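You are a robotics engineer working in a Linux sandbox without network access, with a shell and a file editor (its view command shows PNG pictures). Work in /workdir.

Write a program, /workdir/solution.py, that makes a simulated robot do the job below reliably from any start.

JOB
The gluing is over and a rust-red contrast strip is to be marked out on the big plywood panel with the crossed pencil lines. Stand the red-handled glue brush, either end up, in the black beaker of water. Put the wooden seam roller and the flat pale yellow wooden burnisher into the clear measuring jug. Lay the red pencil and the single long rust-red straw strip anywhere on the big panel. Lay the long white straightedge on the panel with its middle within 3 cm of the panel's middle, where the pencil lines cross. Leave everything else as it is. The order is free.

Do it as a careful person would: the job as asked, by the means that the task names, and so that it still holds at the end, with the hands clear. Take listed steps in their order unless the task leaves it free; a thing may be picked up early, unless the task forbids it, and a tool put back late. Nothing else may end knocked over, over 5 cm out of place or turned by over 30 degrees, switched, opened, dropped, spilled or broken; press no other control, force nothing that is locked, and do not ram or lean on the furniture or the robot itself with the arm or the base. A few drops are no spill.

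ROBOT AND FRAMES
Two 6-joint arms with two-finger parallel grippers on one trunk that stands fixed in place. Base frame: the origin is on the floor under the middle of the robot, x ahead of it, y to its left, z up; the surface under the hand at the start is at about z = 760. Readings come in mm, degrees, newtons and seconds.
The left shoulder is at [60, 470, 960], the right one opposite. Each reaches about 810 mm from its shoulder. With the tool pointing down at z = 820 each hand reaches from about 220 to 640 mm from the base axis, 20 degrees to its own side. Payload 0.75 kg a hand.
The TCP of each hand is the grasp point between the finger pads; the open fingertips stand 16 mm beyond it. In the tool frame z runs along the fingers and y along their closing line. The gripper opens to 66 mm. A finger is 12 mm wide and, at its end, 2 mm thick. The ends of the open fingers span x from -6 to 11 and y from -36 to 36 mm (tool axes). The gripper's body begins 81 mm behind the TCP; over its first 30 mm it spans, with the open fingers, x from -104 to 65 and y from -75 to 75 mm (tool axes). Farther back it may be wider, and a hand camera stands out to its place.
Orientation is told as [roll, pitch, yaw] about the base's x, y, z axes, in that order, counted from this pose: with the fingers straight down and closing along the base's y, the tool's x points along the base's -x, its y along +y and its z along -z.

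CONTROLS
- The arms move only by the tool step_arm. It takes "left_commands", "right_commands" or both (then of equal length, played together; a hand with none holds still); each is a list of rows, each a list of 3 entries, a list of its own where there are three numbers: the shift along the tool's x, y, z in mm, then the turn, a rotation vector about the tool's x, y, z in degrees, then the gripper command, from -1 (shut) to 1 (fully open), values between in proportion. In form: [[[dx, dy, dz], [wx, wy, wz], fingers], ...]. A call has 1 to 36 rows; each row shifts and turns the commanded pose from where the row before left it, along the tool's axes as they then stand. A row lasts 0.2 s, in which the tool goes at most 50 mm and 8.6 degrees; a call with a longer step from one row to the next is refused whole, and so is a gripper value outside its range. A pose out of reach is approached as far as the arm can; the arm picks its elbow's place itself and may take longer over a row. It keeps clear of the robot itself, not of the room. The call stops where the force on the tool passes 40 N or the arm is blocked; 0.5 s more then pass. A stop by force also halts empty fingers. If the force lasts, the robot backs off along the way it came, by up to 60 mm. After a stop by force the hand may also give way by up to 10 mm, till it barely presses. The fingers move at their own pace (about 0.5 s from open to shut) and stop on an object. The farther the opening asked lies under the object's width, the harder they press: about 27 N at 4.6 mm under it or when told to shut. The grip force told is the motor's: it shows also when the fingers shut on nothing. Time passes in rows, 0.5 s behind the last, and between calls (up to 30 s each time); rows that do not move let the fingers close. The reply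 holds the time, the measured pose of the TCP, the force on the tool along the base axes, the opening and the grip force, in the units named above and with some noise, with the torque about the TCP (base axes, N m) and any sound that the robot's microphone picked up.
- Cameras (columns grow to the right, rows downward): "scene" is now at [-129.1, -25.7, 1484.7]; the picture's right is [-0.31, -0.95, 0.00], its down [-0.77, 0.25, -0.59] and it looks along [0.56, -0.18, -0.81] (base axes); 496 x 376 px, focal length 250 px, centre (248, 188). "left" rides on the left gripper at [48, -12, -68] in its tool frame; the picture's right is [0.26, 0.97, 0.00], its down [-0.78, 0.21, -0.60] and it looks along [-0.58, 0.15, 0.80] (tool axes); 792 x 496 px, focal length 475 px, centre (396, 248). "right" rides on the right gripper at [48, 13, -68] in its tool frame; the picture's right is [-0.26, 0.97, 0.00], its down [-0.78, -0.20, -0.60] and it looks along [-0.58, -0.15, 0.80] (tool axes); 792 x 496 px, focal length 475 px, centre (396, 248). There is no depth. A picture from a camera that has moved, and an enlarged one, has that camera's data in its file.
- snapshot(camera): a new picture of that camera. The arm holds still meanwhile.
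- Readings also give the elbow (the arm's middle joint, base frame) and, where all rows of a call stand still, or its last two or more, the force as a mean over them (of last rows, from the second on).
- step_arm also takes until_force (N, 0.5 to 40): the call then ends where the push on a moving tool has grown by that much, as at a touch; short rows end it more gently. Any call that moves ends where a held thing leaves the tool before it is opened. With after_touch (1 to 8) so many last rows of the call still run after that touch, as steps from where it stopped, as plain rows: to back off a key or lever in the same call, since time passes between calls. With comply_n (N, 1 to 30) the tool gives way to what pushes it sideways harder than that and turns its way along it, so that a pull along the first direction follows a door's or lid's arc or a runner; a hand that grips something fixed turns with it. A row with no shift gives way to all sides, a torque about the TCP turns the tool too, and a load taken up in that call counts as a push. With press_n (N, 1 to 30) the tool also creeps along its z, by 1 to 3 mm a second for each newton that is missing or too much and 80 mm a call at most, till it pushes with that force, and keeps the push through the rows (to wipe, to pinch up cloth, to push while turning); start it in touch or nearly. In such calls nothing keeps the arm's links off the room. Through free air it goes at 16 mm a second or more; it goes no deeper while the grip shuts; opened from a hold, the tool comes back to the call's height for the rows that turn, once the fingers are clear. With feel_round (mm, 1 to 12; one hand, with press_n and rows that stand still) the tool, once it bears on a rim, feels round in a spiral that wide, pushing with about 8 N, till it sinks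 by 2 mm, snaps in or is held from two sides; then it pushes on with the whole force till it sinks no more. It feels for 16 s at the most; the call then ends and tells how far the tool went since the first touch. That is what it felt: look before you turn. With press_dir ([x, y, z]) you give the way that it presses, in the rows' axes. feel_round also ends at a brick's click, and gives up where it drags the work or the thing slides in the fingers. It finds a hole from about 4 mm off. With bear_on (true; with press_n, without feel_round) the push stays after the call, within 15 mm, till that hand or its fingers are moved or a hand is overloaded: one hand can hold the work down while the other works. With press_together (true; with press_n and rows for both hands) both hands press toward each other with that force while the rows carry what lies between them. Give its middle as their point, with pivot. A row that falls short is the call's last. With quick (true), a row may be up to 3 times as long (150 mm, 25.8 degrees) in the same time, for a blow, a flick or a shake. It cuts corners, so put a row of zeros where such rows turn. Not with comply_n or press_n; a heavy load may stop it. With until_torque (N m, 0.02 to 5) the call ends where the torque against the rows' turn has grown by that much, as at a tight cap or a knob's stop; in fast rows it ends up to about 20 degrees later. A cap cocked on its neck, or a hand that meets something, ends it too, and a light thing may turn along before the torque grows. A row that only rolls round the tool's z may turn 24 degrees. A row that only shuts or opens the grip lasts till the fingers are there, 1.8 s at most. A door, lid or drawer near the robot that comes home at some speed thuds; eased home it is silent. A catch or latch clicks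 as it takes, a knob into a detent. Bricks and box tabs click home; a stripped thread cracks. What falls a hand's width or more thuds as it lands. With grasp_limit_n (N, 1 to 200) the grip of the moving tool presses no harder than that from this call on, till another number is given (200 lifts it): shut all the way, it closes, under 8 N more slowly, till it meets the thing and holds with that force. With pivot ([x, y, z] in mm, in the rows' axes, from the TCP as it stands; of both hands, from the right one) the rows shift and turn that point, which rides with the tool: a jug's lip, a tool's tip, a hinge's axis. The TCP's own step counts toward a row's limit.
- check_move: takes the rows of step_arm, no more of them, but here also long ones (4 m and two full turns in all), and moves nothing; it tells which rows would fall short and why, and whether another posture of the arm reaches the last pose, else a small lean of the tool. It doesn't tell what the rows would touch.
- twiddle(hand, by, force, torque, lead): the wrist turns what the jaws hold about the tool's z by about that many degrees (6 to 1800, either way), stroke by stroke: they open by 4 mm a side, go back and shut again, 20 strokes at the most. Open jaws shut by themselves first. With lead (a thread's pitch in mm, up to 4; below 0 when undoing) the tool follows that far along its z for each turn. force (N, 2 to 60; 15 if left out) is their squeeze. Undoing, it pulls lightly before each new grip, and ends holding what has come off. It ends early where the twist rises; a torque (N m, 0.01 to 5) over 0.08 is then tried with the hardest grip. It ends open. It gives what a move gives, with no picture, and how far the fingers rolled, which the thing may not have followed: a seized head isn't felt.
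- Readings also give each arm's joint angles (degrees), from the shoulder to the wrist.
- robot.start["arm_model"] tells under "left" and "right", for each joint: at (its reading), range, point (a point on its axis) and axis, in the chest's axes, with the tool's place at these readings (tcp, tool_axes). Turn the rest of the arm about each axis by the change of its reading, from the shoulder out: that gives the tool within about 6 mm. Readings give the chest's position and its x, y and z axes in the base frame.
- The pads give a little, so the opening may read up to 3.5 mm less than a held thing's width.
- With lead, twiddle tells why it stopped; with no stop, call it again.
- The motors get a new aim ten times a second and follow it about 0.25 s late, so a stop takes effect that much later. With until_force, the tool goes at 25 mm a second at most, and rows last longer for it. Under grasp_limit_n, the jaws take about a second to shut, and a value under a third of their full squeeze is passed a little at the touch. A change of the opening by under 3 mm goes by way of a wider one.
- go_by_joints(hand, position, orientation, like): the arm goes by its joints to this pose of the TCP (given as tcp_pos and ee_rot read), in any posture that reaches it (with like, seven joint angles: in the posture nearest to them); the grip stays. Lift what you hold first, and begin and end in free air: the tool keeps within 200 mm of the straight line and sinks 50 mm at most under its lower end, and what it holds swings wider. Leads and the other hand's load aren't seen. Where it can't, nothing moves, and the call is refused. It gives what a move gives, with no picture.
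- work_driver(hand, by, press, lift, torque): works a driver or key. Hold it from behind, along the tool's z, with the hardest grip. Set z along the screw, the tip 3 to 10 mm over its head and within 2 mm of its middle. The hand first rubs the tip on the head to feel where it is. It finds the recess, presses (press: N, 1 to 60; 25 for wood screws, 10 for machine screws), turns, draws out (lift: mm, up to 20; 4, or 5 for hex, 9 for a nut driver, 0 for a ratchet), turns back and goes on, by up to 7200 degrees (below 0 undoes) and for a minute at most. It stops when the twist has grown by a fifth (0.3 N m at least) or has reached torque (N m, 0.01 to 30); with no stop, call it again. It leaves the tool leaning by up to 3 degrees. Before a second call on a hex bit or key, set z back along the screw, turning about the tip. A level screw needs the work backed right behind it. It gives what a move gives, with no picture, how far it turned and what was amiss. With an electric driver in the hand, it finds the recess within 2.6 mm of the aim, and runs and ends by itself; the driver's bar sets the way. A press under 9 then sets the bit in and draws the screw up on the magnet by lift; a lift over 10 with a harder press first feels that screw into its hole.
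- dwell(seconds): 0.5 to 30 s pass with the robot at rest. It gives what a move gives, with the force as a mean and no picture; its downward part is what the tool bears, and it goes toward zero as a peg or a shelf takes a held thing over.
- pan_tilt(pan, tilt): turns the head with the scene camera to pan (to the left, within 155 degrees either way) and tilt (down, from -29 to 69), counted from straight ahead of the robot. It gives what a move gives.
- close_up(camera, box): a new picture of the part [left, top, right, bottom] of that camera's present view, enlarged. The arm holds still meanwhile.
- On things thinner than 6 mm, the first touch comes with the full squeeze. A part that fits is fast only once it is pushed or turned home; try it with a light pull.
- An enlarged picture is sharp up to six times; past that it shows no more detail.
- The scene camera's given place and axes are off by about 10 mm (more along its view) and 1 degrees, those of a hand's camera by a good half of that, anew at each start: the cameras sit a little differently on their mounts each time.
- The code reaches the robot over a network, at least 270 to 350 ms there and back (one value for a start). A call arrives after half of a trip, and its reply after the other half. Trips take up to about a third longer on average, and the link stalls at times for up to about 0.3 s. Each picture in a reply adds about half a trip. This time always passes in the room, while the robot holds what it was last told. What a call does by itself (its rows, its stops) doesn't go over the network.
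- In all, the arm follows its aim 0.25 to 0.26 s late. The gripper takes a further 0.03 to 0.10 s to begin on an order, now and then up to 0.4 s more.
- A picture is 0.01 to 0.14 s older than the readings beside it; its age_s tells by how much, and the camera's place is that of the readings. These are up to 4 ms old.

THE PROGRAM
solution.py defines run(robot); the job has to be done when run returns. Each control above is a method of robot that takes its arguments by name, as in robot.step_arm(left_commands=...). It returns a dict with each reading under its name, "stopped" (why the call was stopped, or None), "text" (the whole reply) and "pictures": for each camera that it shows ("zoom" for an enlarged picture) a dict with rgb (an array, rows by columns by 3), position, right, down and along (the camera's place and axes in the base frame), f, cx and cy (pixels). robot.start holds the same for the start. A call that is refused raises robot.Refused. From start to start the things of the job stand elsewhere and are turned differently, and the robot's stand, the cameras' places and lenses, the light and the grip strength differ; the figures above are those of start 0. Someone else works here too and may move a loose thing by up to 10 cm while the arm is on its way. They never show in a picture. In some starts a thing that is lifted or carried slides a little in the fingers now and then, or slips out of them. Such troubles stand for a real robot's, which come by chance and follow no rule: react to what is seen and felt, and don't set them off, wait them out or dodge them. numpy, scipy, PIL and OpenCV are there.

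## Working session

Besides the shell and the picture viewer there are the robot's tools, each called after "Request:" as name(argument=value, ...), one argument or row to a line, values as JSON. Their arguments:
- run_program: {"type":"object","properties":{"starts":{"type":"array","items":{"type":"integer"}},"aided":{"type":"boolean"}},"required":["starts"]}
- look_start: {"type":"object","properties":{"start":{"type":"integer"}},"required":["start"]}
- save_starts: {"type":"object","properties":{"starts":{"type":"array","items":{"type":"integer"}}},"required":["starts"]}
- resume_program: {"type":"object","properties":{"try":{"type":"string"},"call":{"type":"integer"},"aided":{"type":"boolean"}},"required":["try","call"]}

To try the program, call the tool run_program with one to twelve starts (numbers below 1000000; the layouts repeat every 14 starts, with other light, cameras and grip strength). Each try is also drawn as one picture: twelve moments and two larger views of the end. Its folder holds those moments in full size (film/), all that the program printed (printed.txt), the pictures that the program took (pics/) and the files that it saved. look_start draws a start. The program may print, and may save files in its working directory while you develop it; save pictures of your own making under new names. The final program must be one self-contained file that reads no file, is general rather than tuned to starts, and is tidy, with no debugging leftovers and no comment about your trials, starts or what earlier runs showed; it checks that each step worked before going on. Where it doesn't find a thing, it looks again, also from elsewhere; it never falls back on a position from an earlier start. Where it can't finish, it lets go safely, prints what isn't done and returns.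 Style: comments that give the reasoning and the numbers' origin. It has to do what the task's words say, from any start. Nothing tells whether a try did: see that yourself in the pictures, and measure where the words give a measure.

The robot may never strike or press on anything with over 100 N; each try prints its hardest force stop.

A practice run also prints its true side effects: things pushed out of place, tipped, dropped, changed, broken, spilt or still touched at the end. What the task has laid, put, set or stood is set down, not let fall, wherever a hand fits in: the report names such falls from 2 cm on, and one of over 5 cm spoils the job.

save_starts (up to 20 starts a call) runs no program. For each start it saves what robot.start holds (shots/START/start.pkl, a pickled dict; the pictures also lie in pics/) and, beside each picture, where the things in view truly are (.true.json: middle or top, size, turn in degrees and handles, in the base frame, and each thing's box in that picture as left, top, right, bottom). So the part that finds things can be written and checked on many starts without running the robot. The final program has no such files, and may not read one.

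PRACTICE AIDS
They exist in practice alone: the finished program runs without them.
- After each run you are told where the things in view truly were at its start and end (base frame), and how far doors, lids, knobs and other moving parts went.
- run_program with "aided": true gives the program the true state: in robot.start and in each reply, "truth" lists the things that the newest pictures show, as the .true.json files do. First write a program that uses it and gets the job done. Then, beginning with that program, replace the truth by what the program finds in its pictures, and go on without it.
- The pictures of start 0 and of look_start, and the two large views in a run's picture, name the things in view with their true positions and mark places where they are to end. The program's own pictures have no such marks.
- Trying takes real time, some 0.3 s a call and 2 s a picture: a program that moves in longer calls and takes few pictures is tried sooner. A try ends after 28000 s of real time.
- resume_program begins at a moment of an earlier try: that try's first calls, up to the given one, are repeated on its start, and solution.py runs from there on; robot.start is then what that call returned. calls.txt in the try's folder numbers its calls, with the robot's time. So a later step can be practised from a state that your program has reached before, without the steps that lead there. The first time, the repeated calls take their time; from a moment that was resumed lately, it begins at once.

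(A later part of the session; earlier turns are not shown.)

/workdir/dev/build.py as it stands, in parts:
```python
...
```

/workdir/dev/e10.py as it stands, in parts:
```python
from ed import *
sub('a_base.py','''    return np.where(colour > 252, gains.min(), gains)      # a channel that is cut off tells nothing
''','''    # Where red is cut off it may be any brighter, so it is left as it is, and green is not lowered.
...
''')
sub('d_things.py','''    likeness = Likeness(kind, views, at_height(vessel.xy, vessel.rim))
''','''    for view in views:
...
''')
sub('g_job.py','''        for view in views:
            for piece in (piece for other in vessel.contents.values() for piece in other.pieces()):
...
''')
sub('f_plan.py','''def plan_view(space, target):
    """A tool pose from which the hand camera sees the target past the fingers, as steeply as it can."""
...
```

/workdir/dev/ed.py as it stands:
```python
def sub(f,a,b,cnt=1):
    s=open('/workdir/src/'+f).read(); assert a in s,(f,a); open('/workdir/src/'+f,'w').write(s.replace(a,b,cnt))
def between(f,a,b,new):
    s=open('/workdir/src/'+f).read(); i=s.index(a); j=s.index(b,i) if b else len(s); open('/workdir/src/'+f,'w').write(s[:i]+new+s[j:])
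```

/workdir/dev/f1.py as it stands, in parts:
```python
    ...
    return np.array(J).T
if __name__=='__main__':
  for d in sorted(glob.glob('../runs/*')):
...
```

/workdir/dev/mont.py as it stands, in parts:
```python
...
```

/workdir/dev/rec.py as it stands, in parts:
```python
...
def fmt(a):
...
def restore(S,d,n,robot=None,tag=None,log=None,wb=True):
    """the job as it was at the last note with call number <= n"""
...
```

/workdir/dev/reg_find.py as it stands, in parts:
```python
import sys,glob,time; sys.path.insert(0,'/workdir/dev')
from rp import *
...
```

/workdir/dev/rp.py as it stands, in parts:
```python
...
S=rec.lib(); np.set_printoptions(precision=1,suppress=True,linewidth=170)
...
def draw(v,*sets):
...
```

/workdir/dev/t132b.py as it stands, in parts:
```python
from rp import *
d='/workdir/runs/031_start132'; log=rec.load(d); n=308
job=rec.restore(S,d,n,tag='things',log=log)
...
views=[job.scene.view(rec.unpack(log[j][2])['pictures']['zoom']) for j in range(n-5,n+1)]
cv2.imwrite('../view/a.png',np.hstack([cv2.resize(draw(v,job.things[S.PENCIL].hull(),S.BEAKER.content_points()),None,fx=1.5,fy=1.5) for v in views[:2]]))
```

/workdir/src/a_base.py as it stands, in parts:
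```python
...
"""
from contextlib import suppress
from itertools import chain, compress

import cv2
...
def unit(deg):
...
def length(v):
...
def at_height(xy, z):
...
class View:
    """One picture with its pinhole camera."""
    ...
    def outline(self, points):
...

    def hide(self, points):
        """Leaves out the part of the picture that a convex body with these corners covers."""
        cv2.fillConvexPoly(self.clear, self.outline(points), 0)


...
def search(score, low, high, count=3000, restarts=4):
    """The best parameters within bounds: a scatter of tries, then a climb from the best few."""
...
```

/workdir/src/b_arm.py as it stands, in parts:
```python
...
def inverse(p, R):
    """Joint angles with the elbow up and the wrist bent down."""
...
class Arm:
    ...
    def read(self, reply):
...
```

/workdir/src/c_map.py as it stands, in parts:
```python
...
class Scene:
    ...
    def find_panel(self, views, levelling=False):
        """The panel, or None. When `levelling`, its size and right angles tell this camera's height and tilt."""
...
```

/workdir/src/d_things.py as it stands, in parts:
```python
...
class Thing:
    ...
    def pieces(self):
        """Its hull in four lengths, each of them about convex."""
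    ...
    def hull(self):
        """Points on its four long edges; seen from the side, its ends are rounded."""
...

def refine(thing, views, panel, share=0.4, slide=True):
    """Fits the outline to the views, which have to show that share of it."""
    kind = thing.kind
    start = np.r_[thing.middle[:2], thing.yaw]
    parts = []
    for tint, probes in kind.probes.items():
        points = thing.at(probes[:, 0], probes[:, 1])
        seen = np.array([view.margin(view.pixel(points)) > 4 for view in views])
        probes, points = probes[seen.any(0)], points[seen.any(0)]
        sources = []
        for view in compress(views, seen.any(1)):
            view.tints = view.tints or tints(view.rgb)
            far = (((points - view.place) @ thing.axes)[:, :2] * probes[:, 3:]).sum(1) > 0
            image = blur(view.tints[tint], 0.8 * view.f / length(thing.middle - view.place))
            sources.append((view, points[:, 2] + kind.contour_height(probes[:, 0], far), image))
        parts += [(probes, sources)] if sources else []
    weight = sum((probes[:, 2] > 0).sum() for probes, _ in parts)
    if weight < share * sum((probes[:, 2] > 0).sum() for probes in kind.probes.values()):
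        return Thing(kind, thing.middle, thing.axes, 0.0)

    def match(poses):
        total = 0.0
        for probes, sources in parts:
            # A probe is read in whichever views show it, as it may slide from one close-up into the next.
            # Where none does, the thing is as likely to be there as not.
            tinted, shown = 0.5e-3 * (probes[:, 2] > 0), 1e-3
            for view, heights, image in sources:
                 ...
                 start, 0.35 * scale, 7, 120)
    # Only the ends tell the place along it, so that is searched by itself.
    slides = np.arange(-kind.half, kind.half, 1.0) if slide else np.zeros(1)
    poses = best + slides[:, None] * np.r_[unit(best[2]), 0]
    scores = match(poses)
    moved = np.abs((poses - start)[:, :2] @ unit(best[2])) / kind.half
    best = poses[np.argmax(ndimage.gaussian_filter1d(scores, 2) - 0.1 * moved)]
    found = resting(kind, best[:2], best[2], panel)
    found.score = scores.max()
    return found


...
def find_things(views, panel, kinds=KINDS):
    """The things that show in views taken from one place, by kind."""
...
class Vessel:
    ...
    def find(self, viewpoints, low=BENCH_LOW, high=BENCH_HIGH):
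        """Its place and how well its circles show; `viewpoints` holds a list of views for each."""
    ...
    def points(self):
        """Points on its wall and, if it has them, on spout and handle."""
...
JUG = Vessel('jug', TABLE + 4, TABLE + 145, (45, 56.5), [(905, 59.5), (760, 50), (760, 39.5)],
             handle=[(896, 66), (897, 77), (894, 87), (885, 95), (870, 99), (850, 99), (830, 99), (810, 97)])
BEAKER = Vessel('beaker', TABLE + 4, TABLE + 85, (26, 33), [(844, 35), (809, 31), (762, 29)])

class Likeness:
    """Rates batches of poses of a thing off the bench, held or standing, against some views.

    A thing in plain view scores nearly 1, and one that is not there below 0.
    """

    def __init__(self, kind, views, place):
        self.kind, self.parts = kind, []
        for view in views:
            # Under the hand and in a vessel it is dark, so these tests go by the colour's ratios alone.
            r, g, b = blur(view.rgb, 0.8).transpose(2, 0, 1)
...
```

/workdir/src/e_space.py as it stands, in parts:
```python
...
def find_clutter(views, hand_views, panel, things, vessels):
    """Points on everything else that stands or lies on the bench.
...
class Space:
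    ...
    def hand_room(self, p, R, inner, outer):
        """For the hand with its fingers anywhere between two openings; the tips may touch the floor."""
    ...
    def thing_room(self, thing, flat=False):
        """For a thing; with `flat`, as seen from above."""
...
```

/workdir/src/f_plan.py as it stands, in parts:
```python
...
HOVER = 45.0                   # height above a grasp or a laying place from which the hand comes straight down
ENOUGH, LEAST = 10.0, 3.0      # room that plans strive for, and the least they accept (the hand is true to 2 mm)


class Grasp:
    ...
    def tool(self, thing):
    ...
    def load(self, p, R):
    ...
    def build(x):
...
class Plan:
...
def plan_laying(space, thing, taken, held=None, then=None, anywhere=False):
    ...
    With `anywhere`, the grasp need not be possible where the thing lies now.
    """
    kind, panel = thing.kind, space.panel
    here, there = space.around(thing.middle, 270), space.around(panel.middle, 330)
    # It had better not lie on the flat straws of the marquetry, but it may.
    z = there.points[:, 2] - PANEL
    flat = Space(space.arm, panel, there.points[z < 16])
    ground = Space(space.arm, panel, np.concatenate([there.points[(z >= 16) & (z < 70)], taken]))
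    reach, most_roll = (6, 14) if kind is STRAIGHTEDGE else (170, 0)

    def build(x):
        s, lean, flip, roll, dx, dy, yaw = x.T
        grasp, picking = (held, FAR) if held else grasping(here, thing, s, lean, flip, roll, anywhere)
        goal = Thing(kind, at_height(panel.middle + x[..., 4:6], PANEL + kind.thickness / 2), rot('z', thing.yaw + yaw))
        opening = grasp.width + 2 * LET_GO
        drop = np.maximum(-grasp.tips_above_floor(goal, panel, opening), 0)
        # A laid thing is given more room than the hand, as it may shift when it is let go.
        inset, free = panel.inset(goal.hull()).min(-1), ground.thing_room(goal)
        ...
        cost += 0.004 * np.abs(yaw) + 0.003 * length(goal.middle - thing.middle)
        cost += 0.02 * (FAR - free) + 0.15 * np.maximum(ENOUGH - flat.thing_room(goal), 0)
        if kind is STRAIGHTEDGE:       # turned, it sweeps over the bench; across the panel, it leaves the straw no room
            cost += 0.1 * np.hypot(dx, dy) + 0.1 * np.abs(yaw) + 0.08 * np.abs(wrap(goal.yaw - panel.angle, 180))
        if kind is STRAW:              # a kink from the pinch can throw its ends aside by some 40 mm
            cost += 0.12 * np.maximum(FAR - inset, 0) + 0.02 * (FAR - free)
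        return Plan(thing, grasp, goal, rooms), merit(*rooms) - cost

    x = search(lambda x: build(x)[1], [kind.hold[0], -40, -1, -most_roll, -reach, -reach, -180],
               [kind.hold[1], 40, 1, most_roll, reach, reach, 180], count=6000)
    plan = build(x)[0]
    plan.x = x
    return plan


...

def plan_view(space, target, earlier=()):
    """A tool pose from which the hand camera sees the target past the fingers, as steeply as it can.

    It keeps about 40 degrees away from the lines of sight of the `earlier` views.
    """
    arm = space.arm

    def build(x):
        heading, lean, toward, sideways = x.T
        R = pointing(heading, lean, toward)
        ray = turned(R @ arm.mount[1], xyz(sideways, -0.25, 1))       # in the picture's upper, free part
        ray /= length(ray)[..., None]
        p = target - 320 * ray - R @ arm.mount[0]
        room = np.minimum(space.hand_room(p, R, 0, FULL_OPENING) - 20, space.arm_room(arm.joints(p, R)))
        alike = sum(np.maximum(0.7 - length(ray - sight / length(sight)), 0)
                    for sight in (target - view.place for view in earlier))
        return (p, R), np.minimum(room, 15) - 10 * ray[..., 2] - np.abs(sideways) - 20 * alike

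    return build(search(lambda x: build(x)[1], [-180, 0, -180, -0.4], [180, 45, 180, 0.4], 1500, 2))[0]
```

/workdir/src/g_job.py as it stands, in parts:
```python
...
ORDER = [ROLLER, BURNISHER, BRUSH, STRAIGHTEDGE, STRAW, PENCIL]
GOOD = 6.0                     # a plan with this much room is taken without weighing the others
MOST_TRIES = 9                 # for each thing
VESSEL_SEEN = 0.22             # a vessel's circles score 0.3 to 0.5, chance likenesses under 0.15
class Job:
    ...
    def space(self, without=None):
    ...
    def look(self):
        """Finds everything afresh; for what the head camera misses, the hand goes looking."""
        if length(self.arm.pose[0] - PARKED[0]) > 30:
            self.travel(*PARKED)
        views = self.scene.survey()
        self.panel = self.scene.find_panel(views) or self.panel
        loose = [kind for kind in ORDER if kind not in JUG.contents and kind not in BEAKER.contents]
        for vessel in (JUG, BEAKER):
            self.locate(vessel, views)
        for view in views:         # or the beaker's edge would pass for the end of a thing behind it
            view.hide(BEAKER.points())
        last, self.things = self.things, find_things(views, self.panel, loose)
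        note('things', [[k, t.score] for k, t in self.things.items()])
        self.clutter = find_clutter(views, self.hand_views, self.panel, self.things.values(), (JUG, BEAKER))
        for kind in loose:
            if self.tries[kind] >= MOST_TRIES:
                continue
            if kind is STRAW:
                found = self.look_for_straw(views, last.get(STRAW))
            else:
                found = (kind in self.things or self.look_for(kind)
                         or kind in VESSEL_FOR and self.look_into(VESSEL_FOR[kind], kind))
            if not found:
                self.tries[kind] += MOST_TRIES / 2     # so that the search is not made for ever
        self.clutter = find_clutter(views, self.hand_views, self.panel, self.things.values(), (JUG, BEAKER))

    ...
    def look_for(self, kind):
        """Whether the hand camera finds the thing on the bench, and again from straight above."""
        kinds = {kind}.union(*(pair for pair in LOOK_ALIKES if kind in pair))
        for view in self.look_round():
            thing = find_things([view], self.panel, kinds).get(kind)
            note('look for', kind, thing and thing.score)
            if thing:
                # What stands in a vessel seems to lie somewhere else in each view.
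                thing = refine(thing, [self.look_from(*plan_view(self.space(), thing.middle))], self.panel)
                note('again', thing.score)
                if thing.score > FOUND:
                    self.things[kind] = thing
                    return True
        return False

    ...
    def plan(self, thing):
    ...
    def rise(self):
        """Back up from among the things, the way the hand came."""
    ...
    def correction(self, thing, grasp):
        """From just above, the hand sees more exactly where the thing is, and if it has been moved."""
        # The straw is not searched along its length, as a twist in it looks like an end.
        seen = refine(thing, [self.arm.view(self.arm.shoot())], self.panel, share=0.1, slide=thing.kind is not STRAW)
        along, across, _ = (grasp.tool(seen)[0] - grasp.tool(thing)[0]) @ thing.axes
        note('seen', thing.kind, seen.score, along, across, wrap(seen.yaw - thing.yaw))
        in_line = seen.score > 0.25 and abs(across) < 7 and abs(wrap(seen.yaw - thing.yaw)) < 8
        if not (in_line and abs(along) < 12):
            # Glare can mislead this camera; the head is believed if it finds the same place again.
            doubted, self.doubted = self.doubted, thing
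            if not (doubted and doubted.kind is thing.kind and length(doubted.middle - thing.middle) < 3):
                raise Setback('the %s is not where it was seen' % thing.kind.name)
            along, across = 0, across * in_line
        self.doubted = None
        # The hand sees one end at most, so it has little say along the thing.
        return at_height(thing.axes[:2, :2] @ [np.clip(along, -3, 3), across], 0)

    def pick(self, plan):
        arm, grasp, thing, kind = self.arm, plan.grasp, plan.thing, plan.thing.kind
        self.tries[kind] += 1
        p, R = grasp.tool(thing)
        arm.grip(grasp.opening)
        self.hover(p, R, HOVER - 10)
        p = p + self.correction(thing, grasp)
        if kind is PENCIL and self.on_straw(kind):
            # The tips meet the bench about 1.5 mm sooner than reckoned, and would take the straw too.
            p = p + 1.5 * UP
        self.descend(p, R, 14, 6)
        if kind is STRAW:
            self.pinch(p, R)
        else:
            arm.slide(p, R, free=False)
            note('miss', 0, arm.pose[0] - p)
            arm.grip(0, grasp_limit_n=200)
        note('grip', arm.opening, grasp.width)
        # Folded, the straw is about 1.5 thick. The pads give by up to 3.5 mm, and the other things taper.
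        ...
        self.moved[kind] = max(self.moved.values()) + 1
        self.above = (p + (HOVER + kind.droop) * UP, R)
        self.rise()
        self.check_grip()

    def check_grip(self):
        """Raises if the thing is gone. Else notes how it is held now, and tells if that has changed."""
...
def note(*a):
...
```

View /workdir/view/a.png

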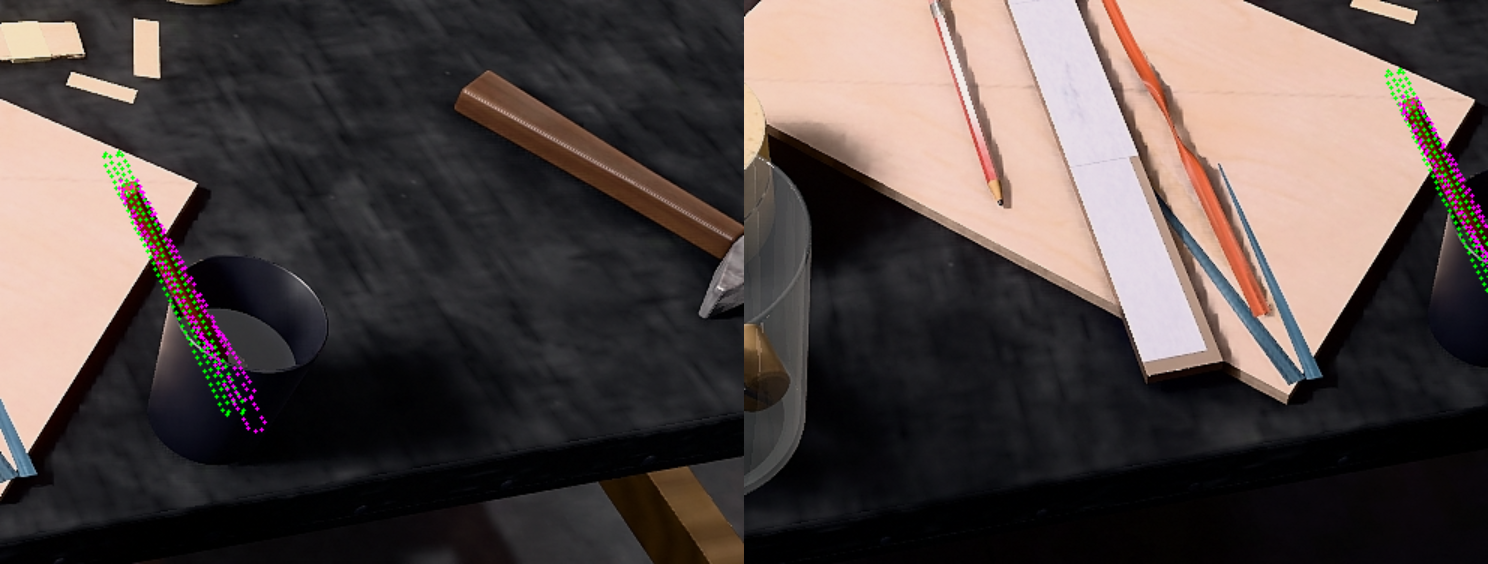

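```bash
cd /workdir/dev; cat > /tmp/e.py <<'EOF'
import sys; sys.path.insert(0,'/workdir/dev')
from ed import *
sub('a_base.py','''    def hide(self, points):
        """Leaves out the part of the picture that a convex body with these corners covers."""
        cv2.fillConvexPoly(self.clear, self.outline(points), 0)
''','''    def hide(self, points, border=0):
        """Leaves out the part of the picture that a convex body with these corners covers, and some pixels more."""
        cv2.fillConvexPoly(self.clear, self.outline(points), 0)
        cv2.polylines(self.clear, [self.outline(points)], True, 0, 2 * border + 1)
''')
sub('d_things.py','''def refine(thing, views, panel, share=0.4, slide=True):
    """Fits the outline to the views, which have to show that share of it."""
''','''def refine(thing, views, panel, share=0.8, slide=True):
    """Fits the outline to the views. If they show less than that share of it, it scores the lower."""
''')
sub('d_things.py','''    if weight < share * sum((probes[:, 2] > 0).sum() for probes in kind.probes.values()):
        return''','''    wanted = share * sum((probes[:, 2] > 0).sum() for probes in kind.probes.values())
    if weight < wanted / 2:
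        return''')
sub('d_things.py','''    found.score = scores.max()
''','''    found.score = scores.max() * min(weight / wanted, 1)
''')
sub('g_job.py','share=0.1, slide','share=0.2, slide')
sub('g_job.py','''        for view in views:         # or the beaker's edge would pass for the end of a thing behind it
            view.hide(BEAKER.points())
        last, self.things = self.things, find_things(views, self.panel, loose)
''','''        last, self.things = self.things, find_things([without_vessels(view) for view in views], self.panel, loose)
''')
sub('g_job.py','find_things([view], self.panel, kinds)','find_things([without_vessels(view)], self.panel, kinds)')
sub('d_things.py','''

class Likeness:''','''

def without_vessels(view):
    """A copy of the view less the beaker and what stands in either vessel.

    The beaker's edge would pass for the end of a thing behind it, and the brush in it for the pencil.
    """
    view = copy(view)
    view.clear = view.clear.copy()
    view.hide(BEAKER.points())
    for thing in chain(JUG.contents.values(), BEAKER.contents.values()):
        for piece in thing.pieces():
            view.hide(piece, border=3)
    return view


class Likeness:''')
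sub('a_base.py','from contextlib import suppress\n','from contextlib import suppress\nfrom copy import copy\n')
EOF
python /tmp/e.py
sed -i 's/views=\[job.scene.view(rec.unpack(log\[j\]\[2\])\[.pictures.\]\[.zoom.\]) for j in range(n-5,n+1)\]/for V,s in zip((S.JUG,S.BEAKER),st["vessels"]): V.xy,V.spout,V.contents=s\n        zs=[j for j in range(n,0,-1) if log[j][0]=="close_up"][:6][::-1]; views=[job.scene.view(rec.unpack(log[j][2])["pictures"]["zoom"]) for j in zs]\n        if S.BEAKER.xy is None: S.BEAKER.xy=S.BEAKER.find([views])[0]\n        views=[S.without_vessels(v) for v in views]/; s/\[:7\]/[:10]/' reg_find.py; cat reg_find.py | sed -n 5,14p; timeout 500 python reg_find.py 0 1 '031_*'
```

```text
    log=rec.load(d); sts=rec.states(S,d); job=rec.restore(S,d,sts[0][0],tag='things',log=log); line=[]
    for n,tag,st in [s for s in sts if s[1]=='things'][:10]:
        old=st['job']['things']; panel=st['job']['panel']; S.STRAW.bend_to(0*S.STRAW.spine)
        for V,s in zip((S.JUG,S.BEAKER),st["vessels"]): V.xy,V.spout,V.contents=s
        zs=[j for j in range(n,0,-1) if log[j][0]=="close_up"][:6][::-1]; views=[job.scene.view(rec.unpack(log[j][2])["pictures"]["zoom"]) for j in zs]
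        if S.BEAKER.xy is None: S.BEAKER.xy=S.BEAKER.find([views])[0]
        views=[S.without_vessels(v) for v in views]
        loose=[k for k in S.KINDS if not any(k in v[2] for v in st['vessels'])]
        t=time.process_time(); new=S.find_things(views,panel,loose); t=time.process_time()-t
        for k in loose:
031_start128 3.8s 
031_start132 3.1s 281:pencil 0.84->None; 308:pencil 0.84->None
```

```bash
cd /workdir/dev; ls ../runs | grep -E '^02[5-8]' | tr '\n' ' '; (timeout 3000 python reg_find.py 0 1 '027_*' '028_*' > /tmp/reg.txt 2>&1 &) ; cat > t132c.py <<'EOF'
from rp import *
import json,glob
d='/workdir/runs/031_start132'; log=rec.load(d); job=rec.restore(S,d,60,tag='plan',log=log); arm=job.arm
P='/workdir/runs/030_start132/pics/'
def pic(f):
    p=json.load(open(f[:-4]+'.json')); p['rgb']=cv2.imread(f)[...,::-1].copy(); return p
def hand(i):
    p=pic(P+'%03d_right.png'%i); told=S.View(p); R=told.axes@arm.mount[1].T; return arm.view((p,S.inverse(told.place-R@arm.mount[0],R),66.))
def setup(first=104,top=128):
    views=[job.scene.view(pic(P+'%03d_zoom.png'%i)) for i in range(first,first+6)]
    job.panel=job.scene.find_panel(views)
    for V in (S.JUG,S.BEAKER): V.xy=V.find([views])[0]
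    job.things=S.find_things(views,job.panel)
    t=S.find_things([hand(top)],job.panel,[S.ROLLER]).get(S.ROLLER); print('roller',t and (t.middle,t.yaw,t.score))
    job.things[S.ROLLER]=t
    job.clutter=S.find_clutter(views,job.hand_views,job.panel,job.things.values(),(S.JUG,S.BEAKER))
    return views
if __name__=='__main__':
    for i in (114,117,121,124):
        t=S.find_things([hand(i)],job.panel,[S.ROLLER,S.BURNISHER]).get(S.ROLLER); print(i,t and (t.middle,t.yaw,t.score))
    views=setup(); t=job.things[S.ROLLER]
    S.note=lambda *a:print(*[rec.fmt(v) for v in a])
    pl=job.plan(t); print(pl.room,pl.x)
    sp=job.space(S.ROLLER); near=sp.points[S.length(sp.points[:,:2]-t.middle[:2])<150]
    cv2.imwrite('../view/a.png',np.hstack([draw(hand(128),t.hull(),near[near[:,2]<800],near[near[:,2]>=800]),draw(hand(124),t.hull(),near[near[:,2]<800],near[near[:,2]>=800])]))
EOF
python t132c.py
```

```text
025_start91 026_start91 027_start207 027_start208 027_start227 027_start229 027_start234 027_start235 028_start203 028_start215 028_start219 028_start220 028_start234 028_start239 114 None
117 None
121 None
124 (array([472.4, -70.8, 778.2]), np.float64(150.72424809119053), np.float64(0.5620491460222147))Traceback (most recent call last):
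  File "/workdir/dev/t132c.py", line 21, in <module>
    views=setup(); t=job.things[S.ROLLER]
  File "/workdir/dev/t132c.py", line 10, in setup
    views=[job.scene.view(pic(P+'%03d_zoom.png'%i)) for i in range(first,first+6)]
                          ~~~^^^^^^^^^^^^^^^^^^^^^
  File "/workdir/dev/t132c.py", line 6, in pic
    p=json.load(open(f[:-4]+'.json')); p['rgb']=cv2.imread(f)[...,::-1].copy(); return p
                ~~~~^^^^^^^^^^^^^^^^
FileNotFoundError: [Errno 2] No such file or directory: '/workdir/runs/030_start132/pics/109_zoom.json'
```

View /workdir/view/a.png

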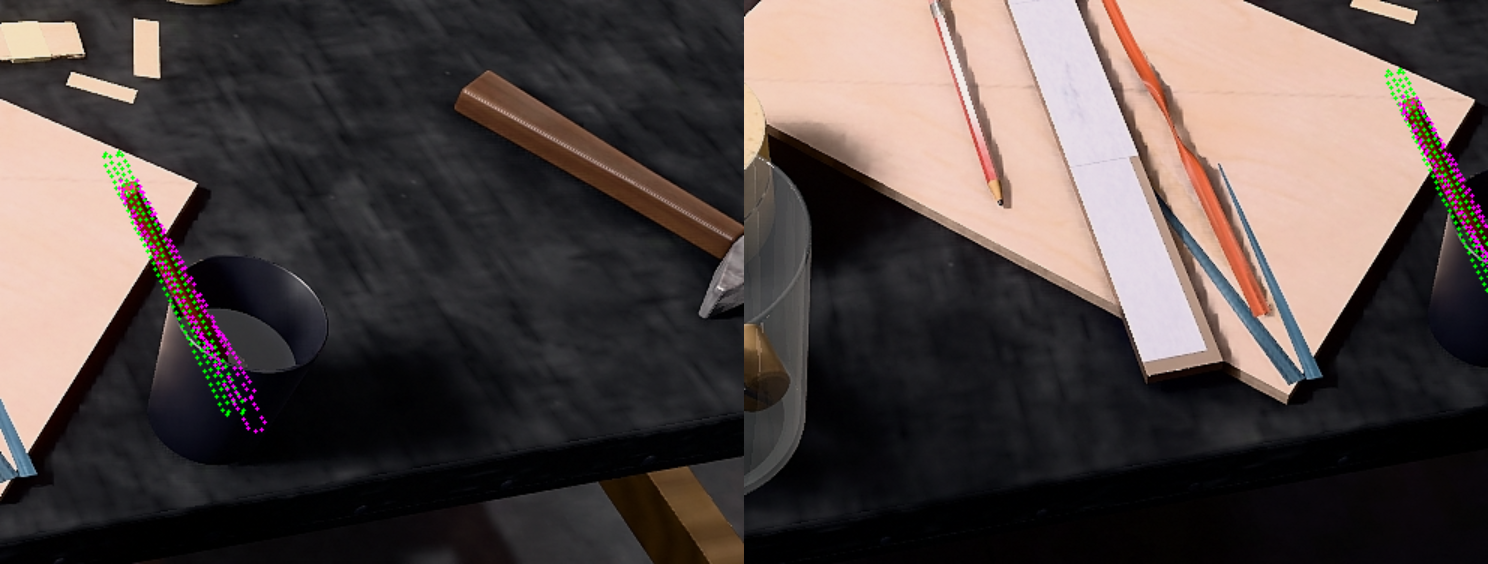

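```bash
cd /workdir/dev; sed -i "s/for i in range(first,first+6)\]/for i in [k for k in range(first,first+12) if os.path.exists(P+'%03d_zoom.png'%k)][:6]]/" t132c.py; python t132c.py
```

```text
114 None
117 None
121 None
124 (array([472.4, -70.8, 778.2]), np.float64(150.72424809119053), np.float64(0.5620491460222147))
roller (array([471.2, -71.6, 778.2]), np.float64(150.11899915794774), np.float64(0.6380120318384281))
direct roller -5.2 [-60 -0.10 -0.50 1.0 30 74 -6.4 -25 -0.48 1.7]
ideal 10.4 [-53 35 -0.55 0.03 17.8 111 -5.5 -9.6 -5.6 0.01] turning -1.3
-1.3478937149047852 [ -61.    -1.6    0.5    0.     3.1   44.9 -151.5]
```

View /workdir/view/a.png

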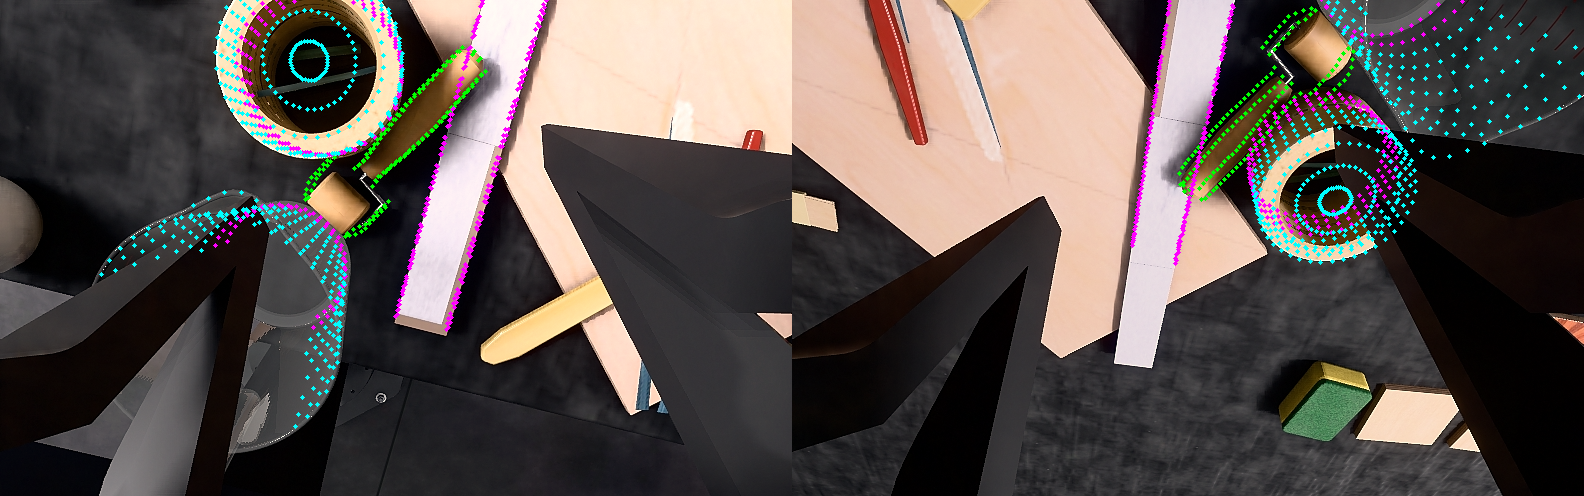

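```bash
cd /workdir/dev; cat > /tmp/e.py <<'EOF'
import sys; sys.path.insert(0,'/workdir/dev')
from ed import *
sub('f_plan.py','''    reach, most_roll = (6, 14) if kind is STRAIGHTEDGE else (170, 0)
''','''    reach = 6 if kind is STRAIGHTEDGE else 170
''')
sub('f_plan.py','''    x = search(lambda x: build(x)[1], [kind.hold[0], -40, -1, -most_roll, -reach, -reach, -180],
               [kind.hold[1], 40, 1, most_roll, reach, reach, 180], count=6000)
    plan = build(x)[0]
    plan.x = x
    return plan
''','''    def best(most_roll):
        x = search(lambda x: build(x)[1], [kind.hold[0], -40, -1, -most_roll, -reach, -reach, -180],
                   [kind.hold[1], 40, 1, most_roll, reach, reach, 180], count=6000)
        plan = build(x)[0]
        plan.x = x
        return plan

    plan = best(14 * (kind is STRAIGHTEDGE))
    if plan.room < GOOD and not (held or anywhere or kind in (STRAIGHTEDGE, STRAW)):
        # Beside something tall, the hand has to lean away sideways; a round handle allows the most of that.
        plan = max(plan, best(28 if kind is ROLLER else 18), key=lambda plan: plan.room)
    return plan
''')
sub('f_plan.py','''ENOUGH, LEAST = 10.0, 3.0      # room that plans strive for, and the least they accept (the hand is true to 2 mm)
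''','''ENOUGH, LEAST = 10.0, 3.0      # room that plans strive for, and the least they accept (the hand is true to 2 mm)
GOOD = 6.0                     # a plan with this much room is taken without weighing others
''')
sub('g_job.py','''GOOD = 6.0                     # a plan with this much room is taken without weighing the others
''','')
sub('g_job.py','''        self.above = (p + (HOVER + kind.droop) * UP, R)
        self.rise()
        self.check_grip()
''','''        self.above = (plan_lift(self.space(kind), grasp, p, R), R)
        self.rise()
        self.check_grip()
''')
sub('f_plan.py','''

def plan_view(''','''

def plan_lift(space, grasp, p, R):
    """Where to lift a thing to: straight up, unless it lies close under something tall or overhanging."""
    lifts = at_height(np.r_[[[0, 0]], 25 * unit(np.arange(0, 360, 30))], HOVER + grasp.kind.droop)
    rooms = [np.minimum(space.hand_room(p + share * lifts, R, grasp.width, grasp.width),
                        space.thing_room(grasp.load(p + share * lifts, R))) for share in (0.6, 1)]
    room = np.minimum(*rooms)
    note('lift', room[0], room.max())
    return p + lifts[0 if room[0] >= LEAST else np.argmax(room)]


def plan_view(''')
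EOF
python /tmp/e.py; cat > t132d.py <<'EOF'
from t132c import *
S.note=lambda *a:print(*[rec.fmt(v) for v in a])
for first,top in ((104,128),(302,329)):
    views=setup(first,top); t=job.things[S.ROLLER]
    pl=job.plan(t); print(pl.room,pl.x)
    p,R=pl.grasp.tool(t); sp=job.space(S.ROLLER); print(p,S.plan_lift(sp,pl.grasp,p,R)-p)
EOF
python t132d.py; cat /tmp/reg.txt
```

```text
roller (array([471.2, -71.6, 778.2]), np.float64(150.11899915794774), np.float64(0.6380120318384281))
direct roller -5.2 [-60 -0.10 -0.50 1.0 30 74 -6.4 -25 -0.48 1.7]
ideal 10.4 [-53 35 -0.55 0.03 17.8 111 -5.5 -9.6 -5.6 0.01] turning 5.1
5.086977481842041 [-60.5   9.5  -0.5 -11.5  53.2  -6.7 -60.6]
lift 0.34 9.6
[ 521.6 -104.3  790.6] [  0. -25.  45.]
roller None
027_start207 5.4s 
027_start208 4.9s 85:seam roller 0.64->0.66 4mm 0degTraceback (most recent call last):
  File "/workdir/dev/t132d.py", line 4, in <module>
    views=setup(first,top); t=job.things[S.ROLLER]
  File "/workdir/dev/t132c.py", line 16, in setup
    job.clutter=S.find_clutter(views,job.hand_views,job.panel,job.things.values(),(S.JUG,S.BEAKER))
                ~~~~~~~~~~~~~~^^^^^^^^^^^^^^^^^^^^^^^^^^^^^^^^^^^^^^^^^^^^^^^^^^^^^^^^^^^^^^^^^^^^^
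  File "/tmp/sol_10729.py", line 1131, in find_clutter
    for piece in thing.pieces():
                 ^^^^^^^^^^^^
AttributeError: 'NoneType' object has no attribute 'pieces'
```

```bash
cd /workdir/dev; sed -i 's/(302,329)/(302,323)/' t132d.py; python t132d.py; cat /tmp/reg.txt
```

```text
roller (array([471.2, -71.6, 778.2]), np.float64(150.11899915794774), np.float64(0.6380120318384281))
direct roller -5.2 [-60 -0.10 -0.50 1.0 30 74 -6.4 -25 -0.48 1.7]
ideal 10.4 [-53 35 -0.55 0.03 17.8 111 -5.5 -9.6 -5.6 0.01] turning 5.1
5.086977481842041 [-60.5   9.5  -0.5 -11.5  53.2  -6.7 -60.6]
lift 0.34 9.6
[ 521.6 -104.3  790.6] [  0. -25.  45.]
roller (array([471.6, -72.8, 778.2]), np.float64(162.37420652331005), np.float64(0.6606164670326102))
direct roller -9.9 [-61 -4.0 0.39 0.82 22 -90 58 1.6 -23 1.6]
ideal 10.4 [-53 35 -0.55 0.03 17.8 111 -5.5 -9.6 -5.6 0.01] turning 8.7
8.658296585083008 [ -61.     6.6    0.1  -20.5  -32.6 -121.5  -84.4]
lift 0.43 10.8
[531.4 -97.5 792.1] [ 12.5 -21.7  45. ]
027_start207 5.4s 
027_start208 4.9s 85:seam roller 0.64->0.66 4mm 0deg
027_start227 4.8s 72:seam roller 0.59->0.56 1mm 0deg; 232:pencil 0.81->0.81 8mm 180deg; 260:pencil 0.81->0.81 8mm 180deg
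```

```bash
cd /workdir; sed -n 78,112p runs/030_start132/calls.txt; ls runs/030_start132/pics | grep png | sed -n 20,60p | tr '\n' ' '; cat dev/stub.py
```

```text
78 177.2 s step_arm
79 178.6 s step_arm
80 180.1 s step_arm
81 182.1 s step_arm
82 182.4 s snapshot
83 182.9 s close_up
84 187.4 s step_arm
85 188.7 s dwell
86 189.8 s go_by_joints
87 195.0 s step_arm
88 195.4 s close_up
89 195.8 s close_up
90 196.3 s close_up
91 196.8 s close_up
92 197.3 s close_up
93 197.8 s close_up
94 216.2 s step_arm
95 218.7 s step_arm
96 219.1 s snapshot
97 224.8 s step_arm
98 226.0 s step_arm
99 226.4 s snapshot
100 231.4 s step_arm
101 232.7 s step_arm
102 233.0 s snapshot
103 236.9 s step_arm
104 238.1 s step_arm
105 238.4 s snapshot
106 248.4 s step_arm
107 249.6 s step_arm
108 249.9 s snapshot
109 279.0 s step_arm
110 287.1 s step_arm
111 290.3 s step_arm
112 291.9 s step_arm
027_right.png 029_right.png 032_right.png 034_right.png 037_right.png 039_right.png 042_right.png 044_right.png 047_zoom.png 048_zoom.png 049_zoom.png 050_zoom.png 051_zoom.png 052_zoom.png 058_right.png 065_right.png 066_zoom.png 070_right.png 071_zoom.png 080_zoom.png 081_zoom.png 082_zoom.png 083_zoom.png 084_zoom.png 085_zoom.png 090_right.png 097_right.png 098_zoom.png 104_zoom.png 105_zoom.png 106_zoom.png 107_zoom.png 108_zoom.png 110_zoom.png 114_right.png 117_right.png 121_right.png 124_right.png 128_right.png 134_right.png 141_right.png import sys; sys.path.insert(0,'/workdir/dev')
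import rec
def run(robot): rec.devrun(robot)
```

Request:
resume_program(
  try="030_start132",
  call=96,
)

```text
start 132: the program ran to its end; ended at 938 s after 307 calls; force stops 0; side effects: none; picture: runs/032_start132/film.png
truly, at the start (base frame, mm): red glue brush middle [460.0, -320.0, 773.0], turned -172.0 degrees; black mixing beaker middle [350.0, -420.0, 803.0], turned 90.0 degrees; wooden seam roller middle [541.0, -244.0, 782.0], turned 90.0 degrees; measuring jug middle [355.0, -10.0, 832.0], turned 180.0 degrees; boxwood burnisher middle [391.0, -223.0, 773.0], turned 139.0 degrees; pencil middle [484.0, -571.0, 764.0], turned 165.0 degrees; pencilled plywood panel middle [549.0, -251.0, 765.0], turned 135.0 degrees; rust stock straw middle [450.0, -580.0, 760.0], its own corners [[590.0, -578.0, 760.0], [310.0, -573.0, 760.0], [310.0, -582.0, 760.0], [590.0, -587.0, 760.0]], 100% lying open; white straightedge middle [559.0, -120.0, 773.0], turned 90.0 degrees; press hand wheel middle [441.0, 485.0, 1016.0], turned to 0.0 degrees (shut 0.0, open 2088.0); press platen middle [435.0, 485.0, 858.0], slid to 0.0 (shut 0.0, open 58.0); mint nozzle cap middle [350.0, 200.0, 919.0], turned 90.0 degrees; white glue bottle middle [350.0, 200.0, 833.0], turned 90.0 degrees; trimmed straw wedge middle [404.0, -317.0, 769.0], its own corners [[478.0, -307.0, 769.0], [329.0, -322.0, 769.0], [330.0, -330.0, 769.0], [478.0, -309.0, 769.0]], 100% lying open
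truly, at the end (base frame, mm): red glue brush middle [351.0, -395.0, 843.0], turned -92.0 degrees; black mixing beaker middle [350.0, -420.0, 803.0], turned 90.0 degrees; wooden seam roller middle [371.0, 2.0, 832.0], turned 25.0 degrees; measuring jug middle [353.0, -9.0, 832.0], turned 180.0 degrees; boxwood burnisher middle [409.0, -4.0, 837.0], turned -26.0 degrees; pencil middle [550.0, -188.0, 773.0], turned -180.0 degrees; pencilled plywood panel middle [549.0, -251.0, 765.0], turned 135.0 degrees; rust stock straw middle [508.0, -298.0, 772.0], its own corners [[647.0, -280.0, 772.0], [369.0, -305.0, 769.0], [370.0, -314.0, 769.0], [648.0, -289.0, 769.0]], 100% lying open; white straightedge middle [549.0, -251.0, 773.0], turned 90.0 degrees; press hand wheel middle [441.0, 485.0, 1016.0], turned to 0.0 degrees (shut 0.0, open 2088.0); press platen middle [435.0, 485.0, 858.0], slid to 0.0 (shut 0.0, open 58.0); mint nozzle cap middle [350.0, 200.0, 919.0], turned 90.0 degrees; trimmed straw wedge middle [402.0, -317.0, 769.0], its own corners [[477.0, -312.0, 769.0], [327.0, -317.0, 769.0], [328.0, -325.0, 769.0], [477.0, -314.0, 769.0]], 100% lying open; small hammer middle [454.0, -705.0, 771.0], turned 28.0 degrees; veneer slip middle [590.0, -460.0, 760.0], turned 145.0 degrees; masking tape roll middle [700.0, -560.0, 886.0], turned 70.0 degrees
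truly, parts that move: press hand wheel turns from 0 (shut) to 2088 (open) degrees: 0 at the start, 0 to 0 on the way, 0 at the end; press platen slides from 0 (shut) to 58 (open) mm: 0 at the start, 0 to 0 on the way, 0 at the end; seam roller wheel turns from 0 (shut) to 360 (open) degrees: -2.9 at the start, -3.8 to 249.5 on the way, 249.4 at the end
All six things are in their places.
```

```bash
cd /workdir; grep -E "things|SETBACK|plan|look for|again|lift|turning|standing" runs/032_start132/notes.txt | cut -c1-150; cat /tmp/reg.txt
```

```text
45 things [[pencil 0.88] [burnishe 0.87] [straw 0.83] [brush 0.82] [straight 0.81]]
48 look for roller None
51 look for roller None
54 look for roller None
57 look for roller 0.59
60 again 0.61
60 ideal 10.8 [-51 33 -0.45 0.14 17.6 112 -11.5 -10.5 -8.9 0.13] turning 4.9
60 plan roller 4.9 [-61 8.7 -0.60 -11.0 54 -10.6 -61]
68 lift -2.3 7.8
87 things [[pencil 0.88] [burnishe 0.87] [straight 0.85] [straw 0.82] [brush 0.82] [roller 0.65]]
87 plan roller 10.5 [-50 32 -0.31 0.18 16.4 112 0.09 -6.6 -1.0 0.00]
95 lift 33 39
116 standing roller 0.54 [-2.4 6.4 838]
122 things [[pencil 0.88] [burnishe 0.86] [straight 0.85] [straw 0.82] [brush 0.82]]
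122 plan burnishe 6.3 [50 28 1.0 -0.74 9.1 -6.2 3.5 20 3.3 6.7]
130 lift 13.9 20
142 SETBACK something is in the way
145 replan 7.1 [2.0 1.8 0.16 -1.0 11.4 -44 31 2.5 26 3.2]
164 standing burnishe 0.60 [37 3.8 840]
170 things [[pencil 0.88] [straight 0.85] [straw 0.82] [brush 0.82]]
170 plan brush 10.0 [-16.5 0.04 0.15 0.15 15.9 85 35 -4.2 -9.2 0.00]
178 lift 26 26
198 standing brush 0.67 [1.8 25 844]
204 things [[pencil 0.88] [straight 0.85] [straw 0.83]]
204 plan straight 10.1 [-0.02 18.3 -1.0 2.8 0.17 -1.4 0.25]
212 lift 28 40
227 things [[pencil 0.88] [straight 0.86] [straw 0.82]]
227 plan pencil 14.0 [0.00 -8.0 0.42 0.00 4.2 62 15.5]
235 lift 40 40
250 things [[straight 0.86] [straw 0.82]]
253 look for pencil None
256 look for pencil None
259 look for pencil None
262 look for pencil 0.91
265 again 0.92
265 plan straw 14.0 [-0.07 0.09 -0.44 0.00 -47 -53 4.1]
276 lift 40 40
291 things [[straight 0.86] [straw 0.65]]
294 look for pencil None
297 look for pencil None
300 look for pencil None
303 look for pencil 0.91
306 again 0.80
027_start207 5.4s 
027_start208 4.9s 85:seam roller 0.64->0.66 4mm 0deg
027_start227 4.8s 72:seam roller 0.59->0.56 1mm 0deg; 232:pencil 0.81->0.81 8mm 180deg; 260:pencil 0.81->0.81 8mm 180deg
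027_start229 4.3s 72:seam roller 0.59->0.59 1mm 0deg
027_start234 8.8s 72:seam roller 0.51->0.61 76mm 174deg; 106:seam roller 0.51->0.63 76mm 174deg; 159:seam roller 0.51->0.62 76mm 174deg; 212:seam roller 0.51->0.61 76mm 174deg; 265:seam roller 0.51->0.59 76mm 175deg; 318:seam roller 0.51->0.59 76mm 175deg; 371:seam roller 0.51->0.59 76mm 176deg; 424:seam roller 0.51->0.59 75mm 176deg; 477:seam roller 0.51->0.59 76mm 176deg; 477:straightedge 0.80->0.85 40mm 0deg
027_start235 4.8s 93:seam roller 0.60->0.58 1mm 0deg; 247:straightedge 0.77->0.86 53mm 0deg; 320:rust straw 0.58->None
028_start203 5.7s 
028_start215 5.1s 45:straightedge 0.86->0.85 3mm 0deg
028_start219 6.0s 
028_start220 5.7s 
028_start234 5.4s 
028_start239 4.4s 
```

```bash
cd /workdir/dev; python build.py; cd ..; awk 'length>120' solution.py | wc -l; grep -n -E "note\(|plan\.x" solution.py; python -c "import ast;ast.parse(open('solution.py').read())"; grep -n -A22 "def best(most_roll)" solution.py; grep -n -A10 "^def plan_lift" solution.py; cp solution.py dev/final_v2.py
```

```text
0Traceback (most recent call last):
  File "/workdir/dev/build.py", line 7, in <module>
    assert not re.search(r'\bnote\(|plan\.x\b',s), re.findall(r'.*(?:\bnote\(|plan\.x\b).*',s)
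           ^^^^^^^^^^^^^^^^^^^^^^^^^^^^^^^^^^^^^^
AssertionError: ['        plan.x = x']
```

```bash
cd /workdir/dev; cat build.py; cat > /tmp/e.py <<'EOF'
import sys; sys.path.insert(0,'/workdir/dev')
from ed import *
sub('f_plan.py','''        plan = build(x)[0]
        plan.x = x
        return plan

    plan = best(''','''        plan = build(x)[0]
        plan.x = x
        return plan

    plan = best(''')
EOF
```

```text
"""writes the self-contained program: the sources without the development notes"""
import re,sys,rec
s=rec.source().replace('def note(*a):\n    pass\n\n\n','')
s=re.sub(r'(?m)^ *note\(.*\)\n','',s)
s=s.replace('    plan = build(x)[0]\n    plan.x = x\n    return plan\n','    return build(x)[0]\n')
s=s.replace('except Setback as setback:\n                if not self.held','except Setback:\n                if not self.held')
assert not re.search(r'\bnote\(|plan\.x\b',s), re.findall(r'.*(?:\bnote\(|plan\.x\b).*',s)
compile(s,'solution.py','exec'); open(sys.argv[1] if len(sys.argv)>1 else '/workdir/solution.py','w').write(s)
```

```bash
cd /workdir/dev; python - <<'EOF'
s=open('build.py').read()
s=s.replace("s=s.replace('    plan = build(x)[0]\\n    plan.x = x\\n    return plan\\n','    return build(x)[0]\\n')","s=re.sub(r'plan = build\\(x\\)\\[0\\]\\n *plan\\.x = x\\n *return plan\\n','return build(x)[0]\\n',s)")
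open('build.py','w').write(s)
EOF
python build.py && cd .. && awk 'length>120' solution.py | wc -l && grep -n -A14 "def best(most_roll)" solution.py && grep -n -A10 "^def plan_lift" solution.py && cp solution.py dev/final_v2.py; wc -l solution.py
```

```text
0
1413:    def best(most_roll):
1414-        x = search(lambda x: build(x)[1], [kind.hold[0], -40, -1, -most_roll, -reach, -reach, -180],
1415-                   [kind.hold[1], 40, 1, most_roll, reach, reach, 180], count=6000)
1416-        return build(x)[0]
1417-
1418-    plan = best(14 * (kind is STRAIGHTEDGE))
1419-    if plan.room < GOOD and not (held or anywhere or kind in (STRAIGHTEDGE, STRAW)):
1420-        # Beside something tall, the hand has to lean away sideways; a round handle allows the most of that.
1421-        plan = max(plan, best(28 if kind is ROLLER else 18), key=lambda plan: plan.room)
1422-    return plan
1423-
1424-
1425-def plan_standing(space, thing, vessel, held=None, anywhere=False):
1426-    """Into a vessel: down to its floor and leaning close to its wall, so that it has no way to fall."""
1427-    kind, panel = thing.kind, space.panel
1459:def plan_lift(space, grasp, p, R):
1460-    """Where to lift a thing to: straight up, unless it lies close under something tall or overhanging."""
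1461-    lifts = at_height(np.r_[[[0, 0]], 25 * unit(np.arange(0, 360, 30))], HOVER + grasp.kind.droop)
1462-    rooms = [np.minimum(space.hand_room(p + share * lifts, R, grasp.width, grasp.width),
1463-                        space.thing_room(grasp.load(p + share * lifts, R))) for share in (0.6, 1)]
1464-    room = np.minimum(*rooms)
1465-    return p + lifts[0 if room[0] >= LEAST else np.argmax(room)]
1466-
1467-
1468-def plan_view(space, target, earlier=()):
1469-    """A tool pose from which the hand camera sees the target past the fingers, as steeply as it can.
1909 solution.py
```

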